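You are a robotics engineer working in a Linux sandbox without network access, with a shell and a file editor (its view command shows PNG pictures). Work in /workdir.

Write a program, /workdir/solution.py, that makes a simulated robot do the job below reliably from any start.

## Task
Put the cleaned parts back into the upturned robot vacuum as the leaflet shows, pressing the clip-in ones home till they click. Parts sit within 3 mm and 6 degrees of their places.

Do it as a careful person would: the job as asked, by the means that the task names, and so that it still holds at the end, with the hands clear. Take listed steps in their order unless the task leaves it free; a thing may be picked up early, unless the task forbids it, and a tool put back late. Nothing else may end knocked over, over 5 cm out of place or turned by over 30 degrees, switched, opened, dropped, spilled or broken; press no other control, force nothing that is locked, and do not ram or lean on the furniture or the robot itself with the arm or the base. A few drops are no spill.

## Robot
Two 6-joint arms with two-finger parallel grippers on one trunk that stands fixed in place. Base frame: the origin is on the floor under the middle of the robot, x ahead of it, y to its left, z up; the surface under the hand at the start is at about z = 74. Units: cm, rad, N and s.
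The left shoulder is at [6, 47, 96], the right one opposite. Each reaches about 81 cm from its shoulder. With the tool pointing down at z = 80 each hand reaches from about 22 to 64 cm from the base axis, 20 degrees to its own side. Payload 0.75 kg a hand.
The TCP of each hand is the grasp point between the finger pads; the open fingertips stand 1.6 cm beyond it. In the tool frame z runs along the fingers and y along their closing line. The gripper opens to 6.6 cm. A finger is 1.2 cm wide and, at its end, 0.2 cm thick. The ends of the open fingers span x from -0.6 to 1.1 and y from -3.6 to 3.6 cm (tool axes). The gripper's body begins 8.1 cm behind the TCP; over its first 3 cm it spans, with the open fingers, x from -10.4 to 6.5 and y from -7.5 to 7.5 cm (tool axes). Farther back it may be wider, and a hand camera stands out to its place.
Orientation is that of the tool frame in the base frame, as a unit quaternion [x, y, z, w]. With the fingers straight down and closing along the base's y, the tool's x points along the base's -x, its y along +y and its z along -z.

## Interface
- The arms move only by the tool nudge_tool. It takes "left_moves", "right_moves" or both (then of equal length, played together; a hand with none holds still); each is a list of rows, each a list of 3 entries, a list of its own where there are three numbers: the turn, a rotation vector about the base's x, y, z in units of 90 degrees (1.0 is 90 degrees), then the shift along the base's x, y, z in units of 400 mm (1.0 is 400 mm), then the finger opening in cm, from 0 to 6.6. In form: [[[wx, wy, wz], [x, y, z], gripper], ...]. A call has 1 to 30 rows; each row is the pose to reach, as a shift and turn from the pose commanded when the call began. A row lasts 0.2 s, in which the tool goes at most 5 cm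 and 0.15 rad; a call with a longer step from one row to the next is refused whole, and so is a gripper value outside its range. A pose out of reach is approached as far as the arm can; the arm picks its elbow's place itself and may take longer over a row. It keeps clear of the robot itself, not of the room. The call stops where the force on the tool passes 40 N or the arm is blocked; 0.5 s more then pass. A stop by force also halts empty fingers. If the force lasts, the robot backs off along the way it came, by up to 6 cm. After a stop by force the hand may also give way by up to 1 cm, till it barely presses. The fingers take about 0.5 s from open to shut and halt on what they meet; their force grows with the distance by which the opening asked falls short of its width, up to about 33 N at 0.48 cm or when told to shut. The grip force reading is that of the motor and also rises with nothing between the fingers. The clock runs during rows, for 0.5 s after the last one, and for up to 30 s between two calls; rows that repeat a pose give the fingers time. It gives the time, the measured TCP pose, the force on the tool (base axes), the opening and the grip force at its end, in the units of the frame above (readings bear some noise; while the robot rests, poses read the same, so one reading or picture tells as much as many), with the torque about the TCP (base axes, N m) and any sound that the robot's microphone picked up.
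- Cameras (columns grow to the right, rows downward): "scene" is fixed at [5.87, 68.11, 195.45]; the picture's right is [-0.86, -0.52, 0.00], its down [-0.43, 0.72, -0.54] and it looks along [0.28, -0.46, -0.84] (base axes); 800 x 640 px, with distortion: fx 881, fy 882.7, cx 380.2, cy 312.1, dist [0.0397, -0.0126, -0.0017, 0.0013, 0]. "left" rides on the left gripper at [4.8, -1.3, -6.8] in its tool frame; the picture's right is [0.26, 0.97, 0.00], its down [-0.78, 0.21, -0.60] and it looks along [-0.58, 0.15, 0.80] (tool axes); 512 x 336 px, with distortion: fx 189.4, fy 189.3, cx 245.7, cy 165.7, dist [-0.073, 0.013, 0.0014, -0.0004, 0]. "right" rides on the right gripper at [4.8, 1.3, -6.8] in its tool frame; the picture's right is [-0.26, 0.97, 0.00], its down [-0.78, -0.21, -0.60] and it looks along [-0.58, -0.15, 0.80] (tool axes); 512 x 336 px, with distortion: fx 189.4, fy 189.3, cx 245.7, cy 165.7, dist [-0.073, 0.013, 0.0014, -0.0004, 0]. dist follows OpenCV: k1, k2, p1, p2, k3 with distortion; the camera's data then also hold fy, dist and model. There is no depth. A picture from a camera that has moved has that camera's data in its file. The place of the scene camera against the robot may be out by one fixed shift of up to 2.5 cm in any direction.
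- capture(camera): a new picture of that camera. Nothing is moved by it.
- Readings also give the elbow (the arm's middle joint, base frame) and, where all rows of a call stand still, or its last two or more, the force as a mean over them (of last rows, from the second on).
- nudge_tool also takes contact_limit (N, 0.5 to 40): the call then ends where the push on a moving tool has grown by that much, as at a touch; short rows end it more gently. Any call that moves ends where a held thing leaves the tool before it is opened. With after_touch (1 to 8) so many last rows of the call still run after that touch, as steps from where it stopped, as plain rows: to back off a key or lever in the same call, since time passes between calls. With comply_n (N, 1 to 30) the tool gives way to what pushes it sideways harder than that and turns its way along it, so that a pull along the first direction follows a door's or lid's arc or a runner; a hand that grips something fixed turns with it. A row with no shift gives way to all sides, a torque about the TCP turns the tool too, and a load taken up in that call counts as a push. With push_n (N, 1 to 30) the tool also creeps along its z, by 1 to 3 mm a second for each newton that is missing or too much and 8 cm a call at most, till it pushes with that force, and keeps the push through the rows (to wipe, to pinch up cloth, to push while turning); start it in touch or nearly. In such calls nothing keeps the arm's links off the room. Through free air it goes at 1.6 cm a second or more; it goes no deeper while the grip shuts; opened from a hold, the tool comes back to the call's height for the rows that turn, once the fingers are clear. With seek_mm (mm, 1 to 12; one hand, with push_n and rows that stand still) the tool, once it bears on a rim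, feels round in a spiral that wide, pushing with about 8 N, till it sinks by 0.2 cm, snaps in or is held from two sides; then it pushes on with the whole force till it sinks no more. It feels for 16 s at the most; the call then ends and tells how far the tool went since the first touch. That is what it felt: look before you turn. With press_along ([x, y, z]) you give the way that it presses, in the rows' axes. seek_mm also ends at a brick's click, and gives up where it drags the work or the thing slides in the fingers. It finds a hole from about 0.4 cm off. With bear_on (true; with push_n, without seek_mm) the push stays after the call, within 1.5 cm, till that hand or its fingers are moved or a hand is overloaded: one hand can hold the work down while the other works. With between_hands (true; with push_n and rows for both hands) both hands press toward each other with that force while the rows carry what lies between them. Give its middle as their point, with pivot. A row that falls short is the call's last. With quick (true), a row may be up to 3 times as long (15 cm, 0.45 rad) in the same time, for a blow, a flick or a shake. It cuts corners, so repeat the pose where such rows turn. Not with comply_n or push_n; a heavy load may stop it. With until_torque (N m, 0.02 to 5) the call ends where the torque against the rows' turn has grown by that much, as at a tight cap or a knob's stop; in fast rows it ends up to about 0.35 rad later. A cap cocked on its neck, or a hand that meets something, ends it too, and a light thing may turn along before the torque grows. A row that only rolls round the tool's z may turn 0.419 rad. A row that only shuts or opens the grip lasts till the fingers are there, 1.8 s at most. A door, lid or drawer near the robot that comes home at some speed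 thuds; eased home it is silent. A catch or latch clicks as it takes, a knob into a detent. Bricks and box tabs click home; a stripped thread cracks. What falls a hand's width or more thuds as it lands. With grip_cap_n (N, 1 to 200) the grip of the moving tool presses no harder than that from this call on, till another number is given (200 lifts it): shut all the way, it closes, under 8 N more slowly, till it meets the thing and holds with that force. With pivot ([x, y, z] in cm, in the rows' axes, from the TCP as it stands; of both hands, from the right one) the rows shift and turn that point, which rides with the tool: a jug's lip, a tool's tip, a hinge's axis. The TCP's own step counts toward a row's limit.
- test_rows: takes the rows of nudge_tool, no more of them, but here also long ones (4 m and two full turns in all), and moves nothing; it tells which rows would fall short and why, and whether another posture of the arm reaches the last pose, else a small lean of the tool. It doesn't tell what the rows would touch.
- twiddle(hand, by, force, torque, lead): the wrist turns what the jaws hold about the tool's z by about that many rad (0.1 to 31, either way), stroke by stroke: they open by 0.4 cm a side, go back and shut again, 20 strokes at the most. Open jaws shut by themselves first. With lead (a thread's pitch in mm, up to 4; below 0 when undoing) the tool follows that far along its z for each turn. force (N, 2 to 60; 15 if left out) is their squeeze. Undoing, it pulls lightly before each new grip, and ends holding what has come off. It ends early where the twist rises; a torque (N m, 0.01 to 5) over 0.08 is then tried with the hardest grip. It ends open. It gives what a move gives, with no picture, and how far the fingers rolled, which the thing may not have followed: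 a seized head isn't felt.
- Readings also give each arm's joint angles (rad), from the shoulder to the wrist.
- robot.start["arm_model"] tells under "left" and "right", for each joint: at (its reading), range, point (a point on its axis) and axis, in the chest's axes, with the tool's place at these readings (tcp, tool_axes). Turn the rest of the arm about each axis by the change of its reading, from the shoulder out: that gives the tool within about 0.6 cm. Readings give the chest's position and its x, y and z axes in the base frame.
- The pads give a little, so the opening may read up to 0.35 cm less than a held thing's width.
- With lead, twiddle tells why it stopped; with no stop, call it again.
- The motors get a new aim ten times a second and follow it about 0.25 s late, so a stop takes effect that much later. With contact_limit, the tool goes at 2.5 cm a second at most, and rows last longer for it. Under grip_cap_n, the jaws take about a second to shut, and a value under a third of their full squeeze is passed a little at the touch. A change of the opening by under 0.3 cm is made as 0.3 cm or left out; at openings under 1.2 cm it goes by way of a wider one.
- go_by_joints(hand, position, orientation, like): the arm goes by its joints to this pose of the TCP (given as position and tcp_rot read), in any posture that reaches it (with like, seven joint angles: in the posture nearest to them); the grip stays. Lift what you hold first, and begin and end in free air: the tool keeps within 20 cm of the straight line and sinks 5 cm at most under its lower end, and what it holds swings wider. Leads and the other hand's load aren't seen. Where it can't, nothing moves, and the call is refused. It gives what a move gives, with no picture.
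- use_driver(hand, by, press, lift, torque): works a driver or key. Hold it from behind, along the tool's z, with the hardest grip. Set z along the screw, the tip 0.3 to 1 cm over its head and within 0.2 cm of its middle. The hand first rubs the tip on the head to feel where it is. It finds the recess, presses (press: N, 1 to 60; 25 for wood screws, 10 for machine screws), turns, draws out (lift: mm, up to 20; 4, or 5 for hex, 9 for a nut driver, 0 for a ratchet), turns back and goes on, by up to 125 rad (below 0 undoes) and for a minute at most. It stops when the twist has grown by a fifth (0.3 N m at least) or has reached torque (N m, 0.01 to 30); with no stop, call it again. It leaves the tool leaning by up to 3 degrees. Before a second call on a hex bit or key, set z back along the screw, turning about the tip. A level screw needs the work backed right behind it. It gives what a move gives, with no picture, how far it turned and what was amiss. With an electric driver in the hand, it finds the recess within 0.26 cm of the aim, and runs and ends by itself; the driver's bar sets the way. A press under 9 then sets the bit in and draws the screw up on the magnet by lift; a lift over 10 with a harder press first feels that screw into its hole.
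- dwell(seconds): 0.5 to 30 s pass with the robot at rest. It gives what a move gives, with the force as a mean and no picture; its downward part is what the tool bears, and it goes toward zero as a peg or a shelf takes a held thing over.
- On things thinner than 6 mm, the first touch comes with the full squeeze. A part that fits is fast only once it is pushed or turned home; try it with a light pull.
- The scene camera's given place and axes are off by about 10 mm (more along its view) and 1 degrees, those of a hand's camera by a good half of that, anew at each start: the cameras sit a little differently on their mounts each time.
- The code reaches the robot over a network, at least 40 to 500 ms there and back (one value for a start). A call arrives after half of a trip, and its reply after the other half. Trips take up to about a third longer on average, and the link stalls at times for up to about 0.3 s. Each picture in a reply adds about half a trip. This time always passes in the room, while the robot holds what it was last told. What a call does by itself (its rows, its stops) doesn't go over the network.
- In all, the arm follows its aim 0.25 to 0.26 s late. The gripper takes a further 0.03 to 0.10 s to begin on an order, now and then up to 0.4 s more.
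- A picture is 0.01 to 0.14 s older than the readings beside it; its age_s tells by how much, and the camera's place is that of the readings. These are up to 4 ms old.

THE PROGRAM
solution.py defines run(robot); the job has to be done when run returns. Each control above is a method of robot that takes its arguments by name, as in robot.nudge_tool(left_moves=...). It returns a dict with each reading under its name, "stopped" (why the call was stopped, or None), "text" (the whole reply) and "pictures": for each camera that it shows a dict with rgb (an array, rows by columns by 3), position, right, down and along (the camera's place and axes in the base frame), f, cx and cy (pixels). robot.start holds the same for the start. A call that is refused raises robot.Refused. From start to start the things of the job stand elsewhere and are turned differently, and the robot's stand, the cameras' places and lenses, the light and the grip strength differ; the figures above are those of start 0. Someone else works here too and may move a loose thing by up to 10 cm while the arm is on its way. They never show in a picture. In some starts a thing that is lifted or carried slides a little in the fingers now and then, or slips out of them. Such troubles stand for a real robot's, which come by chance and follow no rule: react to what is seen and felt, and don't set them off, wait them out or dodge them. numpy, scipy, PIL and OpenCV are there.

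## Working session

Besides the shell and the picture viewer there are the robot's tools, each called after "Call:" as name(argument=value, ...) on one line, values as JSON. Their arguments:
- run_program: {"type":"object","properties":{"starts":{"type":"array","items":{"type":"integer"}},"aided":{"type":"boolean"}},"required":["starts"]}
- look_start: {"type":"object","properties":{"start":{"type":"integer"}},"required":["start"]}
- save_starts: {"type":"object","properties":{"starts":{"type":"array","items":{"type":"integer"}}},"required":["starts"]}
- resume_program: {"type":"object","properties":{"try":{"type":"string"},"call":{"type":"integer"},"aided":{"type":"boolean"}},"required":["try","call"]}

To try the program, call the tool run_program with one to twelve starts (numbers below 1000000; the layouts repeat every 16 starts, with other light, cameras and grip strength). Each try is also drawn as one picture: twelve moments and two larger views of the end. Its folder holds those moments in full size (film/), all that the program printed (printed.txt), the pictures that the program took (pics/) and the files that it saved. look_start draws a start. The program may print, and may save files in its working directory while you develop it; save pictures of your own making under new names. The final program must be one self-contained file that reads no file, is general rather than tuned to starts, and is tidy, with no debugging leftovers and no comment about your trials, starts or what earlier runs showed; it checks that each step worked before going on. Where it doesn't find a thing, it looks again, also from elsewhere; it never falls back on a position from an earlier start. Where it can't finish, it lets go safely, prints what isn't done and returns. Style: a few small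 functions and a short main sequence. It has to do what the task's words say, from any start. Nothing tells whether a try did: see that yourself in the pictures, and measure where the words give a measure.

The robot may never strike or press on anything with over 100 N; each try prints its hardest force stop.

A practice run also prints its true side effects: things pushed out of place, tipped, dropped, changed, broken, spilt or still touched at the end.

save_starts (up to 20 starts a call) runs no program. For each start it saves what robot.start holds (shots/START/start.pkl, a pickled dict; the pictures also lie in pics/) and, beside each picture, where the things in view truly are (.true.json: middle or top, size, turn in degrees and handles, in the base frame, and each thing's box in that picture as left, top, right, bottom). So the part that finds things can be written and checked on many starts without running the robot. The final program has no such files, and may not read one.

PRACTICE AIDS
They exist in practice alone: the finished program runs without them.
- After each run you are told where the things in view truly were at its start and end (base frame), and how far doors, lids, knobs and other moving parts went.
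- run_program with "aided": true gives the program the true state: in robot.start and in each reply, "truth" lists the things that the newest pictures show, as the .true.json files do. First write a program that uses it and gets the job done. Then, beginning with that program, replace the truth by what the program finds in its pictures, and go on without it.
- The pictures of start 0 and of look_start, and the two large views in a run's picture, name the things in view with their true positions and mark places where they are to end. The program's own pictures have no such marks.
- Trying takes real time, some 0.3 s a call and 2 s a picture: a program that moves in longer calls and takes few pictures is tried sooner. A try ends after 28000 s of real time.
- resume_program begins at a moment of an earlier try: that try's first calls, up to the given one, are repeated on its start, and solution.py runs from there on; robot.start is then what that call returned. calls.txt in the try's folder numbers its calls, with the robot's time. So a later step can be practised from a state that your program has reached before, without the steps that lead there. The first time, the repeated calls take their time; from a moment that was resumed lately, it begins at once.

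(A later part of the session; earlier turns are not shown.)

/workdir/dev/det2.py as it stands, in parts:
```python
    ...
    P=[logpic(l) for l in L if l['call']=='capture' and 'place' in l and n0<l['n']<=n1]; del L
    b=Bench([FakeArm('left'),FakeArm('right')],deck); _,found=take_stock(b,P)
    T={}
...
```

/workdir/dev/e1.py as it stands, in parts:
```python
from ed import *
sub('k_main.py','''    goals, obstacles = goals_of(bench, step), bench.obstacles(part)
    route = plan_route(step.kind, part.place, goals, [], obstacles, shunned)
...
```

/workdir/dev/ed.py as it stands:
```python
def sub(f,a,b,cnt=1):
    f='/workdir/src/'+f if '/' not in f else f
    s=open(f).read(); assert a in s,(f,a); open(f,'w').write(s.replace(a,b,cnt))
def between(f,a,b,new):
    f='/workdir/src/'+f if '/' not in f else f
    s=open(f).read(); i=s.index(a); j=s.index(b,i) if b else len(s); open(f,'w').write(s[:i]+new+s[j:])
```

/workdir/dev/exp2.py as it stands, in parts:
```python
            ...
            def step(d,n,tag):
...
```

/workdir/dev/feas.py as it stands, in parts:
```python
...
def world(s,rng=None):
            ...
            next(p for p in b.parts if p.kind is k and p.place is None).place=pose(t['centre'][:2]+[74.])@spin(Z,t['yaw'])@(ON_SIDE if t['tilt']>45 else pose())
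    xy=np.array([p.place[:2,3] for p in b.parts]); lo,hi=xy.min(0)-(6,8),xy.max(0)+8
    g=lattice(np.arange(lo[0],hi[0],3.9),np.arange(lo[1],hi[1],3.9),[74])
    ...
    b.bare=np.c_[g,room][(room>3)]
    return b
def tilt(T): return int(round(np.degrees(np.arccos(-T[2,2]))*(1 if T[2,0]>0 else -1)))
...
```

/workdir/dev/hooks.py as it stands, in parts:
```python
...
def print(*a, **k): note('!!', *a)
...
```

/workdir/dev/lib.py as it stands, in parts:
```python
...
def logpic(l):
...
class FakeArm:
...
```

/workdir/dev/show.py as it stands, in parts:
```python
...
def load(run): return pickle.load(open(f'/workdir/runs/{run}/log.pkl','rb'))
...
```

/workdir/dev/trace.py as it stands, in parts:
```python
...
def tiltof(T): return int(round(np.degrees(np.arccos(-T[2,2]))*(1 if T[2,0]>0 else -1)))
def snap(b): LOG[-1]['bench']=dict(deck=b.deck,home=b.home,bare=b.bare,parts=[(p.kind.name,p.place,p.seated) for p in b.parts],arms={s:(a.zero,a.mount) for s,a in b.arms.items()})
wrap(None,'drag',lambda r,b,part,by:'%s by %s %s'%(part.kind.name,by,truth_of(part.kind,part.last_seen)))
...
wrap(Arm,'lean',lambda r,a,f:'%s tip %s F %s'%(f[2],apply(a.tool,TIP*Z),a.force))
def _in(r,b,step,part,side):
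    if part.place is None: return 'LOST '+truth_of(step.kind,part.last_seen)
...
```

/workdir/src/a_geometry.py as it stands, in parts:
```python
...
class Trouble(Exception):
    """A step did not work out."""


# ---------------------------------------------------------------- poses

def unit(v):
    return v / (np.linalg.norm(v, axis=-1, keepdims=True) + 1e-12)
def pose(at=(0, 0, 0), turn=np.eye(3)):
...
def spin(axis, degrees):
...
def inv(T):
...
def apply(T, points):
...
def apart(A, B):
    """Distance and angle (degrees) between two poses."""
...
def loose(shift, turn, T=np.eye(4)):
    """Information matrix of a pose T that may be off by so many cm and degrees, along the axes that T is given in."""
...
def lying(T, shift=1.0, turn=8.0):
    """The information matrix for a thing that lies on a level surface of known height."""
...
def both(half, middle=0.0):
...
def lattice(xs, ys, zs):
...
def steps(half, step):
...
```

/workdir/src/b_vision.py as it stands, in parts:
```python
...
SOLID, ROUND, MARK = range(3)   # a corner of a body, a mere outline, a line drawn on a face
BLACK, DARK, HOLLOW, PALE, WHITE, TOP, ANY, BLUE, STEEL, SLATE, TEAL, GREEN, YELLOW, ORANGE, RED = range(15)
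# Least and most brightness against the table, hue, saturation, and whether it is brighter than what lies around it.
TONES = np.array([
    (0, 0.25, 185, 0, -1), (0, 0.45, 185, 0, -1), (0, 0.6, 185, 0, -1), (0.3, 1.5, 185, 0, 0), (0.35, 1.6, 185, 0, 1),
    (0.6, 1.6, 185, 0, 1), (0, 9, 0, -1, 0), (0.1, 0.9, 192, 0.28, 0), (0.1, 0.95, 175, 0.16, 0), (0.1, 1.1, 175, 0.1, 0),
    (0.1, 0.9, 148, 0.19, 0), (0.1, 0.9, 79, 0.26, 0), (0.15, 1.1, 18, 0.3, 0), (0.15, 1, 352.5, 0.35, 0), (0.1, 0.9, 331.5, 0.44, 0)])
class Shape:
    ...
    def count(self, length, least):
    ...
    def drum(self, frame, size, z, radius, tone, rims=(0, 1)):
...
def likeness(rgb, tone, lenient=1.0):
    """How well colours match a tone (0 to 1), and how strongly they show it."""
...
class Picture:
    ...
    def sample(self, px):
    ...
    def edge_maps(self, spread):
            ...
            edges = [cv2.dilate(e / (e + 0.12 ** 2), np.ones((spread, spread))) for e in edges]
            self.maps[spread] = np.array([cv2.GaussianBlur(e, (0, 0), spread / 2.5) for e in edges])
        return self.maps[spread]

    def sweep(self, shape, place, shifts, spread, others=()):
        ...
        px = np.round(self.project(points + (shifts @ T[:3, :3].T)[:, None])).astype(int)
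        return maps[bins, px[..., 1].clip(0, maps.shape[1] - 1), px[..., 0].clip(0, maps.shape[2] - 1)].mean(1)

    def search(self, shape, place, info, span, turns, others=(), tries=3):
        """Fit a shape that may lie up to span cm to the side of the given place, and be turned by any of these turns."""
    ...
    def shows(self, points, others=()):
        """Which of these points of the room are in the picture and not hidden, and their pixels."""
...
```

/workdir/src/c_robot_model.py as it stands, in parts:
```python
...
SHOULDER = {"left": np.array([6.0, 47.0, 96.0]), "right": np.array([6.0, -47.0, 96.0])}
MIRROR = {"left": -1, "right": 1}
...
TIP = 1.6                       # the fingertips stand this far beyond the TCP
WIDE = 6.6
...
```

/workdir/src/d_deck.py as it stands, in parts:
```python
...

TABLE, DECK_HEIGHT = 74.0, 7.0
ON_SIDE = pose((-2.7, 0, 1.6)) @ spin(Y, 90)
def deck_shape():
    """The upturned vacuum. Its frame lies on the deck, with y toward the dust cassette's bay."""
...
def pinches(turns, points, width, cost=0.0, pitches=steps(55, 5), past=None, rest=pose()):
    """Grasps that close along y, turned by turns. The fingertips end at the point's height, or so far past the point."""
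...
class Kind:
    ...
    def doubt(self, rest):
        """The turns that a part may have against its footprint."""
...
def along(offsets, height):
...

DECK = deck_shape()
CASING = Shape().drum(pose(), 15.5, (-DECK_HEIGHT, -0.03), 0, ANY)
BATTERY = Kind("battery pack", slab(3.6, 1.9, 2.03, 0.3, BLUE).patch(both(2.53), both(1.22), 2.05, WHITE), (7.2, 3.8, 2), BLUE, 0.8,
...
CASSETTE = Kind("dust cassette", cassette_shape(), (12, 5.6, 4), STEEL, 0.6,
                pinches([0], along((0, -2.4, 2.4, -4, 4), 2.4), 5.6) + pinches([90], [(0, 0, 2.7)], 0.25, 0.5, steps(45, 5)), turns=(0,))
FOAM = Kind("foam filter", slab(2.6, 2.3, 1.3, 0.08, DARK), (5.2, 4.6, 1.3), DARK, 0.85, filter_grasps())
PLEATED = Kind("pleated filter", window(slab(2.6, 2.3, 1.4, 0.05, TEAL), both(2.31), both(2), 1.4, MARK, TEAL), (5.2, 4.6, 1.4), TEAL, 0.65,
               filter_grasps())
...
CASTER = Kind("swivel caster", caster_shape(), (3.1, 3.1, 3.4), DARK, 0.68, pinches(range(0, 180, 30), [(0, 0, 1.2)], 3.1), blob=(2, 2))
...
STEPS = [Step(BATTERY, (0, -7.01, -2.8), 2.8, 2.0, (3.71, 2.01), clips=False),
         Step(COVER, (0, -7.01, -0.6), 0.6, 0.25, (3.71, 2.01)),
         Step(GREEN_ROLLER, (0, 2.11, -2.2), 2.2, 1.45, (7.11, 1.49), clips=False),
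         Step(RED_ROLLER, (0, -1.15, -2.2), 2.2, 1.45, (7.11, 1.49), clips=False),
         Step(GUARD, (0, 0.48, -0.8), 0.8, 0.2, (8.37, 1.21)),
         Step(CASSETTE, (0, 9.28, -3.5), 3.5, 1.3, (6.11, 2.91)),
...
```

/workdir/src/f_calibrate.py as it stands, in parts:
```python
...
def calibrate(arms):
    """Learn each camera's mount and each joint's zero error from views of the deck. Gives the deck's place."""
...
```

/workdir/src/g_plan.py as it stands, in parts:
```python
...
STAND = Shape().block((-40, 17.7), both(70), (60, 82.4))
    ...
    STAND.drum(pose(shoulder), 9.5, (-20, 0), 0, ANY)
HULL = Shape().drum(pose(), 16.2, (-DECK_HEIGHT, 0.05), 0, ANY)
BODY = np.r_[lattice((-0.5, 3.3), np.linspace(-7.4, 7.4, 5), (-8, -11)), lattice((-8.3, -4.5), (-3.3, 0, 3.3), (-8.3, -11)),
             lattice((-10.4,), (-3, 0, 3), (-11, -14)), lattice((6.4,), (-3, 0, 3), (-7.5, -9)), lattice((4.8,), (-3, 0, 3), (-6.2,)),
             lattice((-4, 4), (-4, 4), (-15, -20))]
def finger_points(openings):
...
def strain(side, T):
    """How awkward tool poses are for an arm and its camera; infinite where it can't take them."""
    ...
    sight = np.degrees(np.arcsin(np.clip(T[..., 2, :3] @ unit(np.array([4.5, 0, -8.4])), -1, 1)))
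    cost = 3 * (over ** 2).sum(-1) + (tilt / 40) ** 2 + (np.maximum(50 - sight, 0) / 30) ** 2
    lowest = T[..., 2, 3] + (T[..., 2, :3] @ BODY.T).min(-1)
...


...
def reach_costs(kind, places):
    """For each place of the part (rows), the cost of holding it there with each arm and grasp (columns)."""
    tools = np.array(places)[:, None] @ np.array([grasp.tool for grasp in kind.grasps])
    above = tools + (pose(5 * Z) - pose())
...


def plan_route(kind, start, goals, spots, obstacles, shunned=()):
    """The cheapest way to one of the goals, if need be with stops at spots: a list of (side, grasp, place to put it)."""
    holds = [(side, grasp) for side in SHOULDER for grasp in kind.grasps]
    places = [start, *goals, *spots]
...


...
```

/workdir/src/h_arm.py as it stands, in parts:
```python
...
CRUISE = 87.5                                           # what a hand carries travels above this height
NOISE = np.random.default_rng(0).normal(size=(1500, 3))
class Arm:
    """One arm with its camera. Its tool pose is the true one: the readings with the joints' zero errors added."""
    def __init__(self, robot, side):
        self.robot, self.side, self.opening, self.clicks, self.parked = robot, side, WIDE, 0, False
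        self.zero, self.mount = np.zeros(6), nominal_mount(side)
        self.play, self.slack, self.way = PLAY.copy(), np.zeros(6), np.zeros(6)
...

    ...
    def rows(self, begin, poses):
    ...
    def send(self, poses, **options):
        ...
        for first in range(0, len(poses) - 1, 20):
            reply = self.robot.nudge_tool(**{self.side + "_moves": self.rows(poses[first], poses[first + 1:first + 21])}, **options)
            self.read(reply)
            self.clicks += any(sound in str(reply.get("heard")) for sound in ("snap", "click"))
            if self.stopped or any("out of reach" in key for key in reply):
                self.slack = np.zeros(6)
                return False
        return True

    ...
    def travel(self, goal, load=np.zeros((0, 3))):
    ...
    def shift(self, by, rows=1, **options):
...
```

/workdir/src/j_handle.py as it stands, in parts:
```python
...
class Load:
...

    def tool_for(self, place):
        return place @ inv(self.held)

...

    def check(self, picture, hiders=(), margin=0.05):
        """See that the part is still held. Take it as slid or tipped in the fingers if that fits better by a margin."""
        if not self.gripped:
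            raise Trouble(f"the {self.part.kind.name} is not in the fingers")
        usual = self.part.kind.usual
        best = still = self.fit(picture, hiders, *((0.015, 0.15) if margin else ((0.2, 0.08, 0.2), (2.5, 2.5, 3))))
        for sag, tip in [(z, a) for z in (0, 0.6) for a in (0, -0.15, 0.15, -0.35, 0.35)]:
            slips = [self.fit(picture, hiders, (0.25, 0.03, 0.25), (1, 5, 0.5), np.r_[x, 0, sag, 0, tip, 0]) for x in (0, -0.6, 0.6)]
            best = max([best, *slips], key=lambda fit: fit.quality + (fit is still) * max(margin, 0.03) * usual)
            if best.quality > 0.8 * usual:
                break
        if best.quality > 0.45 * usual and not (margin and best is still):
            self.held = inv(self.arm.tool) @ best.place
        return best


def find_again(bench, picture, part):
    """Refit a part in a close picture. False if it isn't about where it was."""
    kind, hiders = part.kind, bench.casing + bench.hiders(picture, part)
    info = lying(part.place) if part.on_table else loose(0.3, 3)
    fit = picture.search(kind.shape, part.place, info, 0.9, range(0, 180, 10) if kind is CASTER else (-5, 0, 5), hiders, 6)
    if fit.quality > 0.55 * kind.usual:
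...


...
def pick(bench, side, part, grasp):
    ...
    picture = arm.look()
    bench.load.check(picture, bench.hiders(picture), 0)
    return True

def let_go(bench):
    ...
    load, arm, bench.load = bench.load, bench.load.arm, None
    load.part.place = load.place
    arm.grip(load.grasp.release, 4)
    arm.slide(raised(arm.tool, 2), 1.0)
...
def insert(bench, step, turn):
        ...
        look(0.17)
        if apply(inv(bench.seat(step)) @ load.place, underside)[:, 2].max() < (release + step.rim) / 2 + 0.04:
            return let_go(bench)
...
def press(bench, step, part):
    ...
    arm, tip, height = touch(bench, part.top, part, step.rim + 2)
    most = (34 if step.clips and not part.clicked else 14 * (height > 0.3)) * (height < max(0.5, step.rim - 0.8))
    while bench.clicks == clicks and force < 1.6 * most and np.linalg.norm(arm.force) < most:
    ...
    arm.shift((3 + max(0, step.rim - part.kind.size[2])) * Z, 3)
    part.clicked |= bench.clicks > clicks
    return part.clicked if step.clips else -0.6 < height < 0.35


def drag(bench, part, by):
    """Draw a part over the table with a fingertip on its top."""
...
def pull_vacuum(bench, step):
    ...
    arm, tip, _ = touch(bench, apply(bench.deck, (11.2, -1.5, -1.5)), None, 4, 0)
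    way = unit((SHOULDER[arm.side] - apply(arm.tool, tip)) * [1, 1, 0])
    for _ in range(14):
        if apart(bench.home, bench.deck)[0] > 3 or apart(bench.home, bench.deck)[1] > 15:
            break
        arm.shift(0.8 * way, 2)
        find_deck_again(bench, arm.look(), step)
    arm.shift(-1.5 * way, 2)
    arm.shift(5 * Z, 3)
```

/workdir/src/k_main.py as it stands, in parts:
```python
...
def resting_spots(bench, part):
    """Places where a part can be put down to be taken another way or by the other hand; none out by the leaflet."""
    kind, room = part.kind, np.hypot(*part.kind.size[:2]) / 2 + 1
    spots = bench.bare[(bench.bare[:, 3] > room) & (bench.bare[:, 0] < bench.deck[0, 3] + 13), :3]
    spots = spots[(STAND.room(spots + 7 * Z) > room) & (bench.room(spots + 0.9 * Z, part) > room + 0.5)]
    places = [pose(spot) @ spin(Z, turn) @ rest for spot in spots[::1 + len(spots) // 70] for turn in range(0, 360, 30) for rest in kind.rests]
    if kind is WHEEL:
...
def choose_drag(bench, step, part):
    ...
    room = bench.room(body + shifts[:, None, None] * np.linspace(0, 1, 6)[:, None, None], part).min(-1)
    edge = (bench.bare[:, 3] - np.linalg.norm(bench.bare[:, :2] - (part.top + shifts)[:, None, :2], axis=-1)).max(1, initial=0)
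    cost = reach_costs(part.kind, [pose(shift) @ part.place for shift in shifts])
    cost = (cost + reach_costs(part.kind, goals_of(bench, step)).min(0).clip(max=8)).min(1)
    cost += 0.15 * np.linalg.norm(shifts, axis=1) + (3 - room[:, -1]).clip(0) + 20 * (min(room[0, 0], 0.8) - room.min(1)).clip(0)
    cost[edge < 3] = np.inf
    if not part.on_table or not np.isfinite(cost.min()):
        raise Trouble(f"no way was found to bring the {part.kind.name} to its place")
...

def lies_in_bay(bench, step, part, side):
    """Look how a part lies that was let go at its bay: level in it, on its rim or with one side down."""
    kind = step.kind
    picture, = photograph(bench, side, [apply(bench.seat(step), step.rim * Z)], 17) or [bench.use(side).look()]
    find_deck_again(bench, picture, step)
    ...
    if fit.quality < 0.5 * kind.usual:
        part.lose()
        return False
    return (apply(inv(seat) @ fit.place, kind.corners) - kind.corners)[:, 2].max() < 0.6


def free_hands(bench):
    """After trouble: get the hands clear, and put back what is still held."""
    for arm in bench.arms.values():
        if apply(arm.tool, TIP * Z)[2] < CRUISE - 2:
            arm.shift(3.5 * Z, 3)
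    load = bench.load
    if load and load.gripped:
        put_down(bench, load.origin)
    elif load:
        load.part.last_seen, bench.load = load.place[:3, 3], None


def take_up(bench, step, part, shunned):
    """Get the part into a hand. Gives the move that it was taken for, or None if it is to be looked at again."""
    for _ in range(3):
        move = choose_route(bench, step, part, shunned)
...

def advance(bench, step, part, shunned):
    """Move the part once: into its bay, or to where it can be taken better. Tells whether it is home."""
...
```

View /workdir/pics/a.png

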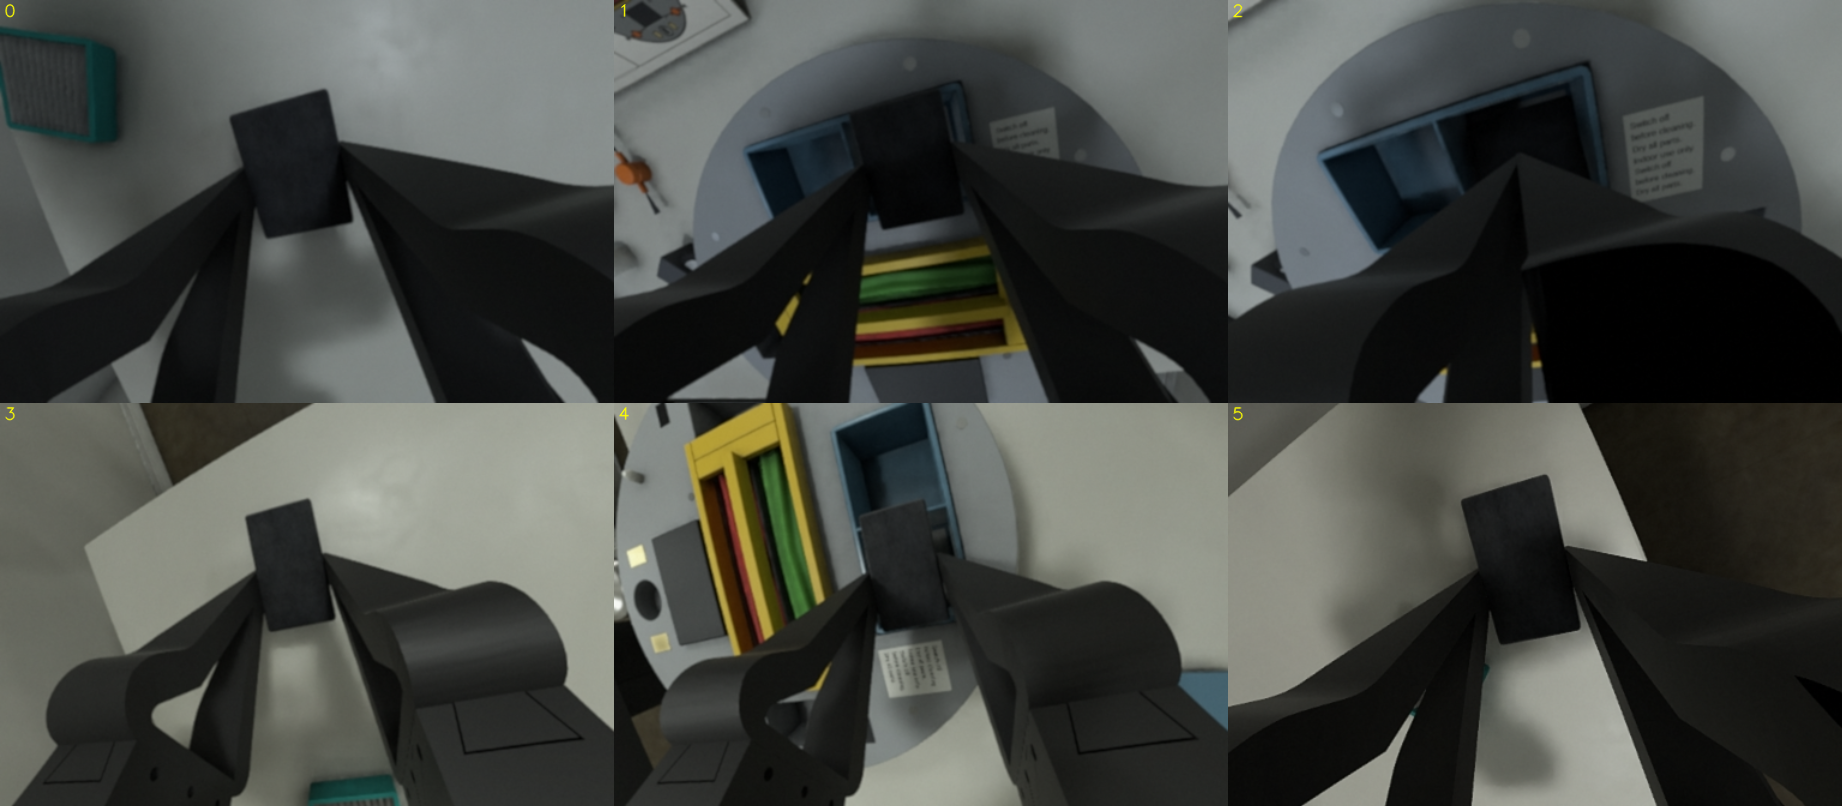

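```bash
cd /workdir; cat > dev/hts.py <<'E'
import re,sys,collections
D=collections.defaultdict(list)
for run in sys.argv[1:]:
    for l in open(f'/workdir/runs/{run}/trace.txt'):
        m=re.search(r'choose_route n0 (\w+ \w+) ',l)
        if m: cur=m[1]
        m=re.search(r'lower n\d+ above (\S+)',l)
        if m: h=float(m[1])-0.8
        if ' press n' in l: D[cur].append('%.2f'%h+'!'*('NOT' in l))
for k,v in D.items(): print('%-15s'%k,*v)
E
python3 dev/hts.py 015_start{0,2,5,9,12,15}; grep -n "TOP\b" src/*.py dev/*.py | cut -c1-120
```

```text
battery pack    0.10 0.05 0.15 0.10 0.09 0.06
battery cover   0.14 0.11 0.23 0.20 0.16 0.15
green roller    -0.07 -0.06 -0.14 -0.03 -0.04 -0.06
red roller      -0.03 -0.07 -0.02 0.00 -0.07 0.01
roller guard    0.23 0.25 0.22 0.26 0.27 0.23
dust cassette   0.01 -0.05 -0.01 0.00 -0.01 0.02
foam filter     -0.03 -0.10 -0.19 -0.24 0.22
pleated filter  -0.27 -0.34 -0.30 -0.01 0.02 -0.13
cassette lid    0.04 0.07 0.10 0.43 0.20 0.14
swivel caster   0.15 0.31 0.23 0.20 0.19 0.12
wheel unit      0.91 0.13 0.93 0.92 0.85 1.00 0.93 0.91 0.91 0.90
side brush      0.06 0.06 0.11 0.12 0.01 0.20 0.17 0.10 0.11
src/b_vision.py:6:BLACK, DARK, HOLLOW, PALE, WHITE, TOP, ANY, BLUE, STEEL, SLATE, TEAL, GREEN, YELLOW, ORANGE, RED = ran
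src/i_find.py:189:    top = tone_map(list(top_view(pictures, grid, 0, bench.casing)), TOP) > 0.6
dev/trace.py:56:    if not ok: note('STOP',r['stopped'],[(k,v) for k,v in r.items() if 'reach' in k])
```

```bash
cd /workdir/dev; python3 - <<'E'
from ed import *
# --- tones
sub('b_vision.py','WHITE, TOP, ANY, BLUE, STEEL, SLATE, TEAL, GREEN, YELLOW, ORANGE, RED = range(15)','WHITE, ANY, BLUE, STEEL, SLATE, TEAL, GREEN, YELLOW, ORANGE, RED = range(14)')
sub('b_vision.py','    (0.6, 1.6, 185, 0, 1), (0, 9, 0, -1, 0),','    (0, 9, 0, -1, 0),')
sub('b_vision.py','np.array([cv2.GaussianBlur(e, (0, 0), spread / 2.5) for e in edges])','np.float16([cv2.GaussianBlur(e, (0, 0), spread / 2.5) for e in edges])')
sub('b_vision.py','maps.shape[2] - 1)].mean(1)','maps.shape[2] - 1)].mean(1, float)')
# --- cassette wall grasps
sub('d_deck.py','''                pinches([0], along((0, -2.4, 2.4, -4, 4), 2.4), 5.6) + pinches([90], [(0, 0, 2.7)], 0.25, 0.5, steps(45, 5)), turns=(0,))''',
'''                pinches([0], along((0, -2.4, 2.4, -4, 4), 2.4), 5.6) + pinches([90], [(0, 0, 2.7)], 0.25, 0.5, steps(45, 5))
                + pinches([0], lattice(both(3.6), both(2.66), [3.3]), 0.25, 0, SLANTS, past=1)
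                + pinches([90], lattice(both(5.87), both(0.5), [3.3]), 0.25, 0, SLANTS, past=1), turns=(0,))''')
sub('d_deck.py','''DECK = deck_shape()''','''SLANTS = (-55, -50, -45, 45, 50, 55)
DECK = deck_shape()''')
# --- planning memory
between('g_plan.py','    tools = np.array(places)[:, None]','\n\ndef plan_route','''    grasps, costs = np.array([grasp.tool for grasp in kind.grasps]), []
    for some in np.array_split(places, 1 + len(places) // 30):
        tools = some[:, None] @ grasps
        above = tools + (pose(5 * Z) - pose())
        costs.append(np.hstack([strain(side, tools) + np.where(np.isfinite(strain(side, above)), 0, np.inf) for side in SHOULDER]))
    return np.vstack(costs)
''')
sub('g_plan.py','(np.maximum(50 - sight, 0) / 30) ** 2','(np.maximum(52 - sight, 0) / 25) ** 2')
# --- arm: slip-outs
sub('h_arm.py','self.robot, self.side, self.opening, self.clicks, self.parked = robot, side, WIDE, 0, False',
 'self.robot, self.side, self.opening, self.clicks, self.parked = robot, side, WIDE, 0, False\n        self.least_width = -np.inf      # fingers that close farther than this have lost what they held')
sub('h_arm.py','''            if self.stopped or any("out of reach" in key for key in reply):
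                self.slack = np.zeros(6)
                return False''','''            if "left the tool" in str(self.stopped) or self.width < self.least_width:
                self.slack, self.least_width = np.zeros(6), -np.inf
                raise Slipped("a part slipped out of the fingers")
            if self.stopped or any("out of reach" in key for key in reply):
                self.slack = np.zeros(6)
                return False''')
sub('a_geometry.py','''    """A step did not work out."""
''','''    """A step did not work out."""


class Slipped(Trouble):
    """The hand has lost what it held."""
''')
E
cat > /workdir/src/i_find.py <<'E'


# ---------------------------------------------------------------- finding the parts

CELL = 0.3


class Part:
    """A part and where it lies; None while that is not known."""

    def __init__(self, kind):
        self.kind, self.place, self.last_seen = kind, None, None
        self.at_bay = self.clicked = self.seated = False

    def lose(self):
        self.last_seen, self.place = self.place[:3, 3], None

    @property
    def on_table(self):
        return self.place is not None and self.place[2, 3] < TABLE + 2.5

    @property
    def top(self):
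        """A point in the middle of the side that is up."""
        size = self.kind.size
        return apply(self.place, size * Z) if self.place[2, 2] > 0.7 else apply(self.place, size * Z / 3) + size[0] / 2 * Z


class Bench:
    """What is known of the table: the vacuum, the parts, and the lines round all that lay on it at first."""

    def __init__(self, arms, deck):
        self.arms, self.deck, self.home = {arm.side: arm for arm in arms}, deck, deck
        self.parts, self.load, self.bounds = [Part(step.kind) for step in STEPS], None, None

    def use(self, side):
        """Hand over to this arm, with the other one out of its way."""
        for arm in self.arms.values():
            if arm.side != side:
                arm.park()
        return self.arms[side]

    def holder(self, step):
        return next((part for part in self.parts if part.kind is step.within), None)

    def seat(self, step, like=None):
        """Where a step's part is to sit; of the two ways round, the one that is more like the given pose."""
        seat = (self.holder(step).place if step.within else self.deck) @ step.seat
        return seat if like is None or like[:3, 0] @ seat[:3, 0] > 0 or len(step.kind.turns) == 1 else seat @ spin(Z, 180)

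    def obstacles(self, *but):
        return [(HULL, self.deck)] + [(part.kind.shape, part.place) for part in self.parts if part.place is not None and part not in but]

    def room(self, points, *but):
        return np.min([shape.room(apply(inv(place), points)) for shape, place in self.obstacles(*but)], axis=0)

    def hiders(self, picture, *but):
        return [(shape, T, 0.0) for shape, T in self.obstacles(*but)[1:] if np.linalg.norm(T[:3, 3] - picture.place[:3, 3]) < 50]

    def mark_bounds(self):
        shapes = [(CASING, self.deck), *self.obstacles()[1:]]
        self.bounds = ConvexHull(np.vstack([apply(place, shape.rows[:, :3])[:, :2] for shape, place in shapes])).equations

    def inset(self, points):
        """How far the table surely reaches all round these points."""
        return -(points[..., :2] @ self.bounds[:, :2].T + self.bounds[:, 2]).max(-1)

    def ground(self, point):
        """The height of the table or the deck under a point."""
        return TABLE + DECK_HEIGHT * (np.linalg.norm(point[:2] - self.deck[:2, 3]) < RADIUS + 0.8)

    @property
    def clicks(self):
        return sum(arm.clicks for arm in self.arms.values())

    @property
    def casing(self):
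        return [(CASING, self.deck, 0.0)]


def resting(place, shift=1.0, turn=8.0):
    """The information matrix for a loose part: level on the table, but maybe propped up on the vacuum."""
    return lying(place, shift, turn) if place[2, 3] < TABLE + 2.5 else loose((shift, shift, 0.4), (5, 5, turn), place)


def top_view(pictures, points, hiders):
    """For each picture, which of these points it shows from above, their colours, and how much they count."""
    for picture in pictures:
        steep = unit(picture.place[:3, 3] - points)[:, 2]
        near = np.flatnonzero(steep > 0.6)
        seen, px = picture.shows(points[near], hiders)
        x, y = np.round(px[seen]).astype(int).T
        yield near[seen], picture.rgb[y, x], np.float32(steep[near[seen]] ** 6)


def tone_map(views, tone, grid):
    like, total = np.zeros((2, grid.size // 3))
    for cells, rgb, weight in views:
        like[cells] += likeness(rgb, TONES[tone], 1.3)[0] * weight
        total[cells] += weight
    return np.float32(like / (total + 1e-6)).reshape(grid.shape[:2])


def footprint(size, turn):
    """A template that asks for a rectangle's tone within it and against that tone around it."""
    line = steps(np.ceil((np.hypot(*size) / 2 + 1.5) / CELL) * CELL, CELL)
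    out = (np.abs(apply(spin(Z, -turn), lattice(line, line, [0]))[:, :2]) - np.array(size) / 2).max(1).reshape(len(line), -1)
    inner, ring = out < 0, (out > 0.5) & (out < 1.4)
    return np.float32(inner / inner.sum() - ring / ring.sum())


def candidates(kind, rest, tones, grid, count):
    """Places where the map of the kind's tone looks most like its footprint."""
    size = np.abs(rest[:2, :3]) @ kind.size if kind.blob is None else kind.blob
    turns = np.arange(0, 180, 12)
    scores = np.array([cv2.filter2D(tones, -1, footprint(size, turn), borderType=cv2.BORDER_REPLICATE) for turn in turns])
    best = scores.max(0)
    for _ in range(count):
        at = np.unravel_index(best.argmax(), best.shape)
        if best[at] < 0.08:
            return
        yield pose(grid[at]) @ spin(Z, turns[scores[:, at[0], at[1]].argmax()]) @ rest
        best[np.linalg.norm(grid - grid[at], axis=-1) < max(size) / 2 + 1] = 0


def good_views(kind, place, pictures, hiders):
    """The pictures that show most of a part, the best first."""
    points = apply(place, lattice(*[np.linspace(-0.5, 0.5, 3)] * 2, (0.5, 1)) * kind.size)
    shares = [picture.shows(points, hiders)[0].mean() for picture in pictures]
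    worth = [share ** 2 * unit(p.place[:3, 3] - place[:3, 3])[2] / np.linalg.norm(p.place[:3, 3] - place[:3, 3])
             for p, share in zip(pictures, shares)]
    return [pictures[k] for k in np.argsort(worth)[::-1] if shares[k] > 0.6 and worth[k] > 0.4 * max(worth)][:3]


def blueness(place, pictures):
    """How blue the floor of one half of the cassette looks. That of the half for the filters bears a white label."""
    points, shades = apply(place, lattice(steps(2, 0.5) + 2.93, steps(1.5, 0.5), [0.3])), [0.5]
    for picture in pictures:
        seen, px = picture.shows(points, [(CASSETTE.shape, place, 0.0)])
        shades += list(likeness(picture.sample(px[None])[0], TONES[STEEL], 1.3)[0][seen])
    return np.mean(shades)


def examine(kind, place, pictures, hiders, span=0.6, turns=(0,)):
    """Fit a part in the picture that shows it best, and judge that fit by the others too. None if none shows it."""
    views = good_views(kind, place, pictures, hiders)
    if not views:
        return None
    fit = views[0].search(kind.shape, place, resting(place), span, turns, hiders)
    fits = [fit] + [picture.fit(kind.shape, fit.place, lying(fit.place, 0.25, 2), hiders, (4, 3, 2)) for picture in views[1:]]
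    fit.quality = sum(f.quality * f.amount for f in fits) / (sum(f.amount for f in fits) + 1e-6) / kind.usual
    if kind is CASSETTE and blueness(fit.place, views) > blueness(fit.place @ spin(Z, 180), views):
        fit.place = fit.place @ spin(Z, 180)
    return fit


def overlap(kind, place, other):
    points = apply(inv(other.place) @ place, lattice(*[(-0.3, 0, 0.3)] * 2, [0.5]) * kind.size)
    return np.any(np.all(np.abs(points - other.kind.size * Z / 2) < other.kind.size / 2 + [0, 0, 1], axis=1))


def sightings(bench, kinds, pictures, ground):
    """Fits for parts of these kinds that lie on the table, or on the deck if that is the ground."""
    eyes, views = np.array([picture.place[:2, 3] for picture in pictures]), {}
    xs, ys = (np.arange(low - 24, high + 30, CELL) for low, high in zip(eyes.min(0), eyes.max(0)))
    grid = lattice(xs, ys, [ground]).reshape(len(xs), len(ys), 3)
    for kind, rest in [(kind, rest) for kind in kinds for rest in kind.rests]:
        height = round(np.abs(rest[2, :3]) @ kind.size - 0.3)
        if height not in views:
            views[height] = list(top_view(pictures, grid.reshape(-1, 3) + height * Z, bench.casing))
        for place in candidates(kind, rest, tone_map(views[height], kind.tone, grid), grid, 8 if kind.tone == DARK else 4):
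            fit = examine(kind, place, pictures, bench.casing, 1.2, kind.doubt(rest))
            if fit is not None and fit.quality > 0.65 and bench.ground(fit.place[:3, 3]) == ground:
                yield fit, kind


def take_stock(bench, pictures):
    """Bring the loose parts' places up to date, and look for those whose place isn't known."""
    for part in bench.parts:
        if part.on_table:
            fit = examine(part.kind, part.place, pictures, bench.casing + bench.hiders(pictures[0], part))
            if fit is not None and fit.quality > 0.55:
                part.place = fit.place
            elif fit is not None:
                part.lose()
    missing = [part for part in bench.parts if part.place is None]
    fallen = {part.kind for part in missing if part.last_seen is not None and part.last_seen[2] > TABLE + DECK_HEIGHT / 2}
    found = [*sightings(bench, {part.kind for part in missing}, pictures, TABLE), *sightings(bench, fallen, pictures, TABLE + DECK_HEIGHT)]
    for fit, kind in sorted(found, key=lambda pair: -pair[0].quality):
        wanted = [part for part in missing if part.kind is kind and part.place is None]
        if wanted and not any(overlap(kind, fit.place, other) for other in bench.parts if other.place is not None):
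            wanted[0].place = fit.place
    return found


def photograph(bench, side, targets, distance=30):
    """Pictures of these points, from above."""
    arm, pictures = bench.use(side), []
    arm.opening = WIDE
    for target in targets:
        choices = [arm.facing(target, distance + more, 0, pitch) for more in (0, 7) for pitch in (5, 15, 25, 35, 45, -10, -25)]
        choices = [T for T in choices if strain(side, T) < 6 and STAND.room(apply(T, np.r_[BODY, finger_points(WIDE)])).min() > 2]
        if choices:
            arm.travel(choices[0])
            pictures.append(arm.look())
    return pictures


def survey(bench, distance=30):
    """Look over the whole table on both sides of the vacuum."""
    pictures = []
    for side in SHOULDER:
        around = [(x, y) for k, y in enumerate((52, 36, 21)) for x in (-15, 2, 19)[::1 - 2 * (k % 2)]] + [(-19, 5)]
        pictures += photograph(bench, side, [bench.deck[:3, 3] + (x, -MIRROR[side] * y, -DECK_HEIGHT) for x, y in around], distance)
    take_stock(bench, pictures)


def nearer_side(point):
    return "left" if point[1] > 0 else "right"


def look_around(bench, point, offsets, distance):
    pictures = photograph(bench, nearer_side(point), np.array(offsets) + (*point[:2], bench.ground(point)), distance)
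    if pictures:
        take_stock(bench, pictures)


def locate(bench, part):
    """Look where a part lies now. What has gone from its place is sought close by, and this part then all over the table."""
    if part.on_table:
        look_around(bench, part.place[:3, 3], [(0, 0, 0)], 22)
    for other in bench.parts:
        for offsets in ([(0, 0, 0)], [(6, 8, 0), (6, -8, 0), (-7, 0, 0)]):
            if other.place is None and other.last_seen is not None:
                look_around(bench, other.last_seen, offsets, 26)
    if part.place is None:
        survey(bench, 25)
    for other in bench.parts:
        other.last_seen = None
    if part.place is None:
        raise Trouble(f"the {part.kind.name} was not found")
E
python3 - <<'E'
from ed import *
sub('d_deck.py','TABLE, DECK_HEIGHT = 74.0, 7.0','TABLE, DECK_HEIGHT, RADIUS = 74.0, 7.0, 15.5')
sub('d_deck.py','drum(pose(), 15.5, (-DECK','drum(pose(), RADIUS, (-DECK')
sub('g_plan.py','drum(pose(), 16.2, (-DECK','drum(pose(), RADIUS + 0.7, (-DECK')
# --- handling
between('j_handle.py','        part.lose()\n\n    @property\n    def place','    def tool_for','''        self.quality, arm.least_width = 0.0, 0.5 * grasp.width - 0.07
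        part.lose()

    @property
    def place(self):
        return self.arm.tool @ self.held

    @property
    def points(self):
        return apply(self.held, lattice(*[(-0.5, 0.5)] * 2, (0, 1)) * self.part.kind.size)

''')
between('j_handle.py','    def check(self','\n\ndef find_again','''    def check(self, picture, hiders=(), margin=0.05):
        """Refit the part in the hand. Once seen, it is taken as slid or tipped only if that fits much better, and about as well."""
        usual, first = self.part.kind.usual, not self.quality
        best = still = self.fit(picture, hiders, *(((0.2, 0.08, 0.2), (2.5, 2.5, 3)) if first else (0.015, 0.15)))

        def merit(fit):
            return fit.quality if fit is still else fit.quality - margin * usual - max(self.quality - fit.quality, 0)

        for sag, tip in [(z, a) for z in (0, 0.6) for a in (0, -0.15, 0.15, -0.35, 0.35)]:
            slips = [self.fit(picture, hiders, (0.25, 0.03, 0.25), (1, 5, 0.5), np.r_[x, 0, sag, 0, tip, 0]) for x in (0, -0.6, 0.6)]
            best = max([best, *slips], key=merit)
            if best.quality > 0.8 * usual:
                break
        if best.quality > 0.45 * usual and (first or best is not still):
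            self.held, self.quality = inv(self.arm.tool) @ best.place, self.quality or min(best.quality, 0.9 * usual)
        return best
''')
sub('j_handle.py','''    info = lying(part.place) if part.on_table else loose(0.3, 3)
    fit = picture.search(kind.shape, part.place, info, 0.9, range(0, 180, 10) if kind is CASTER else (-5, 0, 5), hiders, 6)''',
'''    info = resting(part.place) if part.on_table else loose(0.3, 3)
    fit = picture.search(kind.shape, part.place, info, 0.9, range(-90, 90, 10) if kind is CASTER else (-5, 0, 5), hiders, 6)''')
sub('j_handle.py','bench.load.check(picture, bench.hiders(picture), 0)','bench.load.check(picture, bench.hiders(picture))')
sub('j_handle.py','    load.part.place = load.place\n','    load.part.place, arm.least_width = load.place, -np.inf\n')
sub('j_handle.py','''underside)[:, 2].max() < (release + step.rim) / 2 + 0.04:''','''underside)[:, 2].max() < max((release + step.rim) / 2 + 0.04, step.rim - 0.6):''')
sub('j_handle.py','''    most = (34 if step.clips and not part.clicked else 14 * (height > 0.3)) * (height < max(0.5, step.rim - 0.8))''',
'''    most = (34 if step.clips and not part.clicked else 14 * (height > 0.3)) * (-0.6 < height < max(0.5, step.rim - 0.8))''')
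sub('j_handle.py','''    part.clicked |= bench.clicks > clicks
    return part.clicked if step.clips else -0.6 < height < 0.35''','''    part.clicked |= bench.clicks > clicks
    if height < -0.6 and not force:
        part.lose()
        raise Trouble(f"the {part.kind.name} is not in its bay")
    return part.clicked if step.clips else height < 0.35''')
between('j_handle.py','    way = unit((SHOULDER[arm.side] - apply(arm.tool, tip))','    arm.shift(-1.5 * way','''    way = unit((SHOULDER[arm.side] - apply(arm.tool, tip)) * [1, 1, 0])
    find_deck_again(bench, arm.look(), step)
    before = (bench.home, bench.deck)
    for _ in range(14):
        if any(apart(place, bench.deck)[0] > 2.8 or apart(place, bench.deck)[1] > 15 for place in before):
            break
        arm.shift(0.8 * way, 2)
        find_deck_again(bench, arm.look(), step)
''')
# --- main
between('k_main.py','    kind, room = part.kind','    places = [pose(spot)','''    kind, room = part.kind, np.hypot(*part.kind.size[:2]) / 2 + 1
    spots = lattice(np.arange(20, bench.deck[0, 3] + 13, 3.9), steps(78, 3.9), [TABLE])
    spots = spots[(bench.inset(spots) > room - 2) & (STAND.room(spots + 7 * Z) > room) & (bench.room(spots + 0.9 * Z, part) > room + 0.5)]
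''')
between('k_main.py','    edge = (bench.bare','    cost = reach_costs(part.kind, [pose(shift)','')
sub('k_main.py','    cost[edge < 3] = np.inf\n','    cost[bench.inset(part.top + shifts) < 1] = np.inf\n')
between('k_main.py','def free_hands','\n\ndef take_up','''def free_hands(bench, step, trouble):
    """After trouble: get the hands clear, and put back what is still held. What slipped out over its bay may lie in it."""
    if isinstance(trouble, Slipped) and bench.load:
        part, place, bench.load = bench.load.part, bench.load.place, None
        part.at_bay, part.place = np.linalg.norm((place - bench.seat(step))[:2, 3]) < 2, place
        if not part.at_bay:
            part.lose()
    for arm in bench.arms.values():
        if apply(arm.tool, TIP * Z)[2] < CRUISE - 2:
            arm.shift(3.5 * Z, 3)
    if bench.load:
        put_down(bench, bench.load.origin)
''')
between('k_main.py','def advance',None,'''def bring(bench, step, part, shunned):
    """Move the part once: into its bay, or to where it can be taken better."""
    locate(bench, part)
    move = take_up(bench, step, part, shunned)
    if move is not None and move[3] is None:
        put_down(bench, move[2])
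        shunned.pop()
    elif move is not None:
        clicks = bench.clicks
        insert(bench, step, move[3])
        part.at_bay, part.clicked = True, bench.clicks > clicks


def send_home(bench, step, part):
    part.at_bay = False
    for _ in range(2):
        if press(bench, step, part):
            return
        if not lies_in_bay(bench, step, part):
            raise Trouble(f"the {part.kind.name} lies askew")
    print(f"the {part.kind.name} lies in its place, but was not felt to go home")


def do_step(bench, step):
    part = next(part for part in bench.parts if part.kind is step.kind and not part.seated)
    shunned, troubles = [], []
    if step.kind is CASSETTE and far_off(bench):
        pull_vacuum(bench, step)
    for turn in range(25):
        try:
            if troubles and troubles[-1][0] == turn - 1:
                free_hands(bench, step, troubles[-1][1])
            if part.at_bay:
                send_home(bench, step, part)
                part.seated = True
                return
            if len(troubles) > 5:
                break
            bring(bench, step, part, shunned)
        except Trouble as trouble:
            print(trouble)
            troubles.append((turn, trouble))
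    raise Trouble(f"the {step.kind.name} could not be brought to its place")
''')
sub('k_main.py','def lies_in_bay(bench, step, part, side):','def lies_in_bay(bench, step, part):')
sub('k_main.py','''    kind = step.kind
    picture, = photograph''','''    kind, side = step.kind, next(arm.side for arm in bench.arms.values() if not arm.parked)
    picture, = photograph''')
sub('/workdir/dev/trace.py','def _in(r,b,step,part,side):','def _in(r,b,step,part):')
sub('/workdir/dev/trace.py','bare=b.bare,','bounds=b.bounds,')
sub('/workdir/dev/det2.py','_,found=take_stock','found=take_stock')
between('/workdir/dev/feas.py','    xy=np.array([p.place[:2,3]','    return b','    b.mark_bounds()\n')
E
time python3 feas.py
```

```text
0 [42. -2.] (0.6) dustc:R45/45>R30/30 wheeu:L0/0>R15/15 wheeu:L-35/55>L0/0 7s
1 [46. -8.] (0.5) wheeu:L-35/55>R5/5 wheeu:L35/-55>L15/15 sideb:L45/45[3] 4s
2 [43.  0.] (2.5) PULL dustc:R-15/-15>R-20/-20 pleaf:R0/0>R25/25 wheeu:L0/0>L-40/50>R0/0 wheeu:L50/-40>L0/0 5s
3 [ 41. -12.] (0.0) wheeu:L0/0>L-35/55>R0/0 wheeu:L5/5>L-35/55>R5/5 sideb:L-15/-15>R-10/-10 5s
4 [49. -9.] (3.8) PULL dustc:R-45/-45>R30/30 wheeu:L-35/55>R15/15 wheeu:L-35/55>L25/25 sideb:L25/25>L40/40[3] 4s
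5 [45. -3.] (1.8) PULL wheeu:L0/0>L50/-40>R20/20 wheeu:L-10/-10>L-35/55>L0/0 5s
6 [39.  3.] (0.4) dustc:R-20/-20>R35/35[3] drag[-7  0] wheeu:L5/5>L-40/50>R0/0 7s
7 [45. -7.] (0.4) wheeu:L5/5>R10/10 wheeu:L-35/55>L10/10 sideb:L-35/-35[3] 5s
8 [38. -7.] drag[-7 -2] (0.0) wheeu:L15/15>L-40/50>R0/0 wheeu:L0/0>L-35/55>L0/0 6s
9 [ 48. -10.] (2.4) PULL wheeu:L-35/55>R10/10 wheeu:L0/0>L-35/55>L25/25 sideb:L40/40[4] 4s
10 [ 40. -12.] (0.0) wheeu:L40/-50>R0/0 wheeu:L50/-40>R5/5 5s
11 [40. -9.] (0.0) wheeu:L-40/50>R0/0 wheeu:L0/0>L-35/55>L0/0 sideb:L0/0>R-20/-20 5s
12 [ 48. -10.] (0.7) drag[-9  3] wheeu:L-35/55>R5/5 wheeu:L0/0>L-35/55>L30/30 sideb:L35/35>R25/25 5s
13 [ 46. -11.] battc:L25/25[3] (0.1) wheeu:L0/0>L-35/55>R0/0 wheeu:L-35/55>L25/25 sideb:L15/15>R-5/-5 5s
14 [46. -3.] (1.2) dustc:R-15/-15>R35/35 wheeu:L-35/55>R20/20 wheeu:L-35/55>L5/5 5s
15 [47.  0.] (5.6) PULL drag[-10   0] wheeu:L0/0>L-35/55>R0/0 wheeu:L-35/55>L-5/-5 5s
real	1m22.457s
user	1m51.104s
sys	0m0.524s
```

```bash
cd /workdir/dev; python3 - <<'E'
from ed import *
sub('a_geometry.py','''

class Slipped(Trouble):
    """The hand has lost what it held."""
''','')
sub('h_arm.py','self.least_width = -np.inf      # fingers that close farther than this have lost what they held','self.least_width = None     # while they hold a part, the fingers are at least this far apart')
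between('h_arm.py','            if "left the tool" in','            if self.stopped or any','''            if self.least_width is not None and (self.width < self.least_width or "left the tool" in str(self.stopped)):
                self.slack, self.least_width = np.zeros(6), None
                raise Trouble("a part is no longer in the fingers")
''')
sub('j_handle.py','load.place, -np.inf','load.place, None')
sub('i_find.py','part.last_seen[2] > TABLE + DECK_HEIGHT / 2}','part.last_seen[2] > TABLE + 3}')
sub('i_find.py','''    if part.place is None:
        survey(bench, 25)
    for other in bench.parts:
        other.last_seen = None
''','''        if other is not part:
            other.last_seen = None
    if part.place is None:
        survey(bench)
''')
between('i_find.py','def survey','\n\ndef nearer_side','''def survey(bench):
    """Look over the whole table on both sides of the vacuum; each later time from closer by and from other places."""
    pictures, again = [], bench.surveys > 0
    middle = bench.deck[:3, 3] - DECK_HEIGHT * Z + again * 3 * NOISE[bench.surveys] * [1, 1, 0]
    around = [(x, y) for k, y in enumerate((52, 36, 21)) for x in (-15, 2, 19)[::1 - 2 * (k % 2)]] + [(-19, 5)]
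    for side in SHOULDER:
        pictures += photograph(bench, side, [middle + (x, -MIRROR[side] * y, 0) for x, y in around], 25 if again else 30)
    bench.surveys += 1
    take_stock(bench, pictures)
''')
sub('i_find.py','self.parts, self.load, self.bounds = [Part(step.kind) for step in STEPS], None, None','self.parts, self.load, self.bounds, self.surveys = [Part(step.kind) for step in STEPS], None, None, 0')
sub('i_find.py','def photograph(bench, side, targets, distance=30):','def photograph(bench, side, targets, distance):')
between('k_main.py','def free_hands','\n\ndef take_up','''def free_hands(bench):
    """Put back what is still held after trouble. What has slipped out over its bay may lie in it."""
    load = bench.load
    if load and load.arm.least_width is not None:
        put_down(bench, load.origin)
    elif load:
        part, bench.load = load.part, None
        part.place, part.at_bay = load.place, np.linalg.norm((load.place - bench.seat(bench.step))[:2, 3]) < 2
        if not part.at_bay:
            part.lose()
''')
sub('k_main.py','def free_hands(bench):','def free_hands(bench, step):')
sub('k_main.py','bench.seat(bench.step)','bench.seat(step)')
between('k_main.py','def send_home',None,'''def send_home(bench, step, part):
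    part.at_bay = False
    for _ in range(2):
        if press(bench, step, part):
            return
        if not lies_in_bay(bench, step, part):
            raise Trouble(f"the {part.kind.name} lies askew")
    print(f"the {part.kind.name} lies in its place, but was not felt to go home")


def do_step(bench, step):
    part = next(part for part in bench.parts if part.kind is step.kind and not part.seated)
    shunned, troubles = [], 0
    if step.kind is CASSETTE and far_off(bench):
        pull_vacuum(bench, step)
    for _ in range(20):
        try:
            free_hands(bench, step)
            if part.at_bay:
                send_home(bench, step, part)
                part.seated = True
                return
            bring(bench, step, part, shunned)
        except Trouble as trouble:
            print(trouble)
            troubles += 1
            if troubles > 5:
                break
    raise Trouble(f"the {step.kind.name} could not be brought to its place")


def leave(bench, step):
    """Put down what a hand still holds, and take both hands away."""
    for action in (lambda: free_hands(bench, step), lambda: bench.load and let_go(bench), *(arm.park for arm in bench.arms.values())):
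        try:
            action()
        except Trouble as trouble:
            print(trouble)


def run(robot):
    bench, left = Bench([Arm(robot, side) for side in SHOULDER]), list(STEPS)
    try:
        bench.deck = bench.home = calibrate(bench.arms.values())
        survey(bench)
        bench.mark_bounds()
        while left:
            do_step(bench, left[0])
            left.pop(0)
    except Trouble as trouble:
        print(f"Stopped: {trouble}. Not done: {', '.join(step.kind.name for step in left)}.")
    leave(bench, (left or STEPS)[0])
''')
sub('i_find.py','''    def __init__(self, arms, deck):
        self.arms, self.deck, self.home = {arm.side: arm for arm in arms}, deck, deck''','''    def __init__(self, arms):
        self.arms, self.deck, self.home = {arm.side: arm for arm in arms}, None, None''')
sub('h_arm.py','''            reply = self.robot.nudge_tool(**{self.side + "_moves": self.rows(poses[first], poses[first + 1:first + 21])}, **options)
''','''            try:
                reply = self.robot.nudge_tool(**{self.side + "_moves": self.rows(poses[first], poses[first + 1:first + 21])}, **options)
            except self.robot.Refused as refusal:
                raise Trouble(f"a move was refused: {refusal}") from None
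''')
sub('/workdir/dev/lib.py',"KINDS={","""_B=Bench
def Bench(arms,deck):
    b=_B(arms); b.deck=b.home=deck; return b
def bench_at(L,n):
    s=[x['bench'] for x in L if 'bench' in x and x['n']<=n][-1]; b=Bench([FakeArm('left'),FakeArm('right')],s['deck']); b.bounds=s.get('bounds')
    for p,(nm,T,seated) in zip(b.parts,s['parts']): p.place,p.seated=T,seated
    for a in b.arms.values(): a.parked=False
    return b
KINDS={""")
E
cat > deckdet.py <<'E'
from lib import *
for run in sys.argv[1:]:
    L=load(run); caps=[l for l in L if l['call']=='capture' and 'place' in l and l['w']>6.3]
    b0=bench_at(L,130); sel=[]
    for l in caps:
        e=l['place'][:3,3]; d=np.linalg.norm(e[:2]-b0.deck[:2,3])
        if d<16 and e[2]>88 and (l['n']>100 and (not sel or l['n']-sel[-1]['n']>60) or l['n'] in range(20,50) and len(sel)<2): sel.append(l)
    for l in sel:
        b=bench_at(L,max(l['n'],130)); p=logpic(l)
        if l['n']<100: b.deck=p.search(DECK,b.deck,loose(2,5),5,steps(8,4)).place; b.deck[2,3]=81
        out=[]
        for fit,k in sightings(b,[q.kind for q in b.parts if not q.seated and not any(q.kind is r.kind for r in b.parts[:b.parts.index(q)] if not r.seated)],[p],81.):
            ov=any(overlap(k,fit.place,o) for o in b.parts if o.seated)
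            if not ov: out.append('%s %.2f a%.0f %s'%(k.name[:9],fit.quality,fit.amount,(inv(b.deck)@fit.place)[:3,3].round(1).tolist()))
        print(run,l['n'],'h%.0f'%(l['place'][2,3]-81),sum(q.seated for q in b.parts),out,flush=True)
E
python3 deckdet.py 015_start{0,2,9}
```

```text
015_start0 938 h18 10 []
015_start9 941 h19 10 []
```

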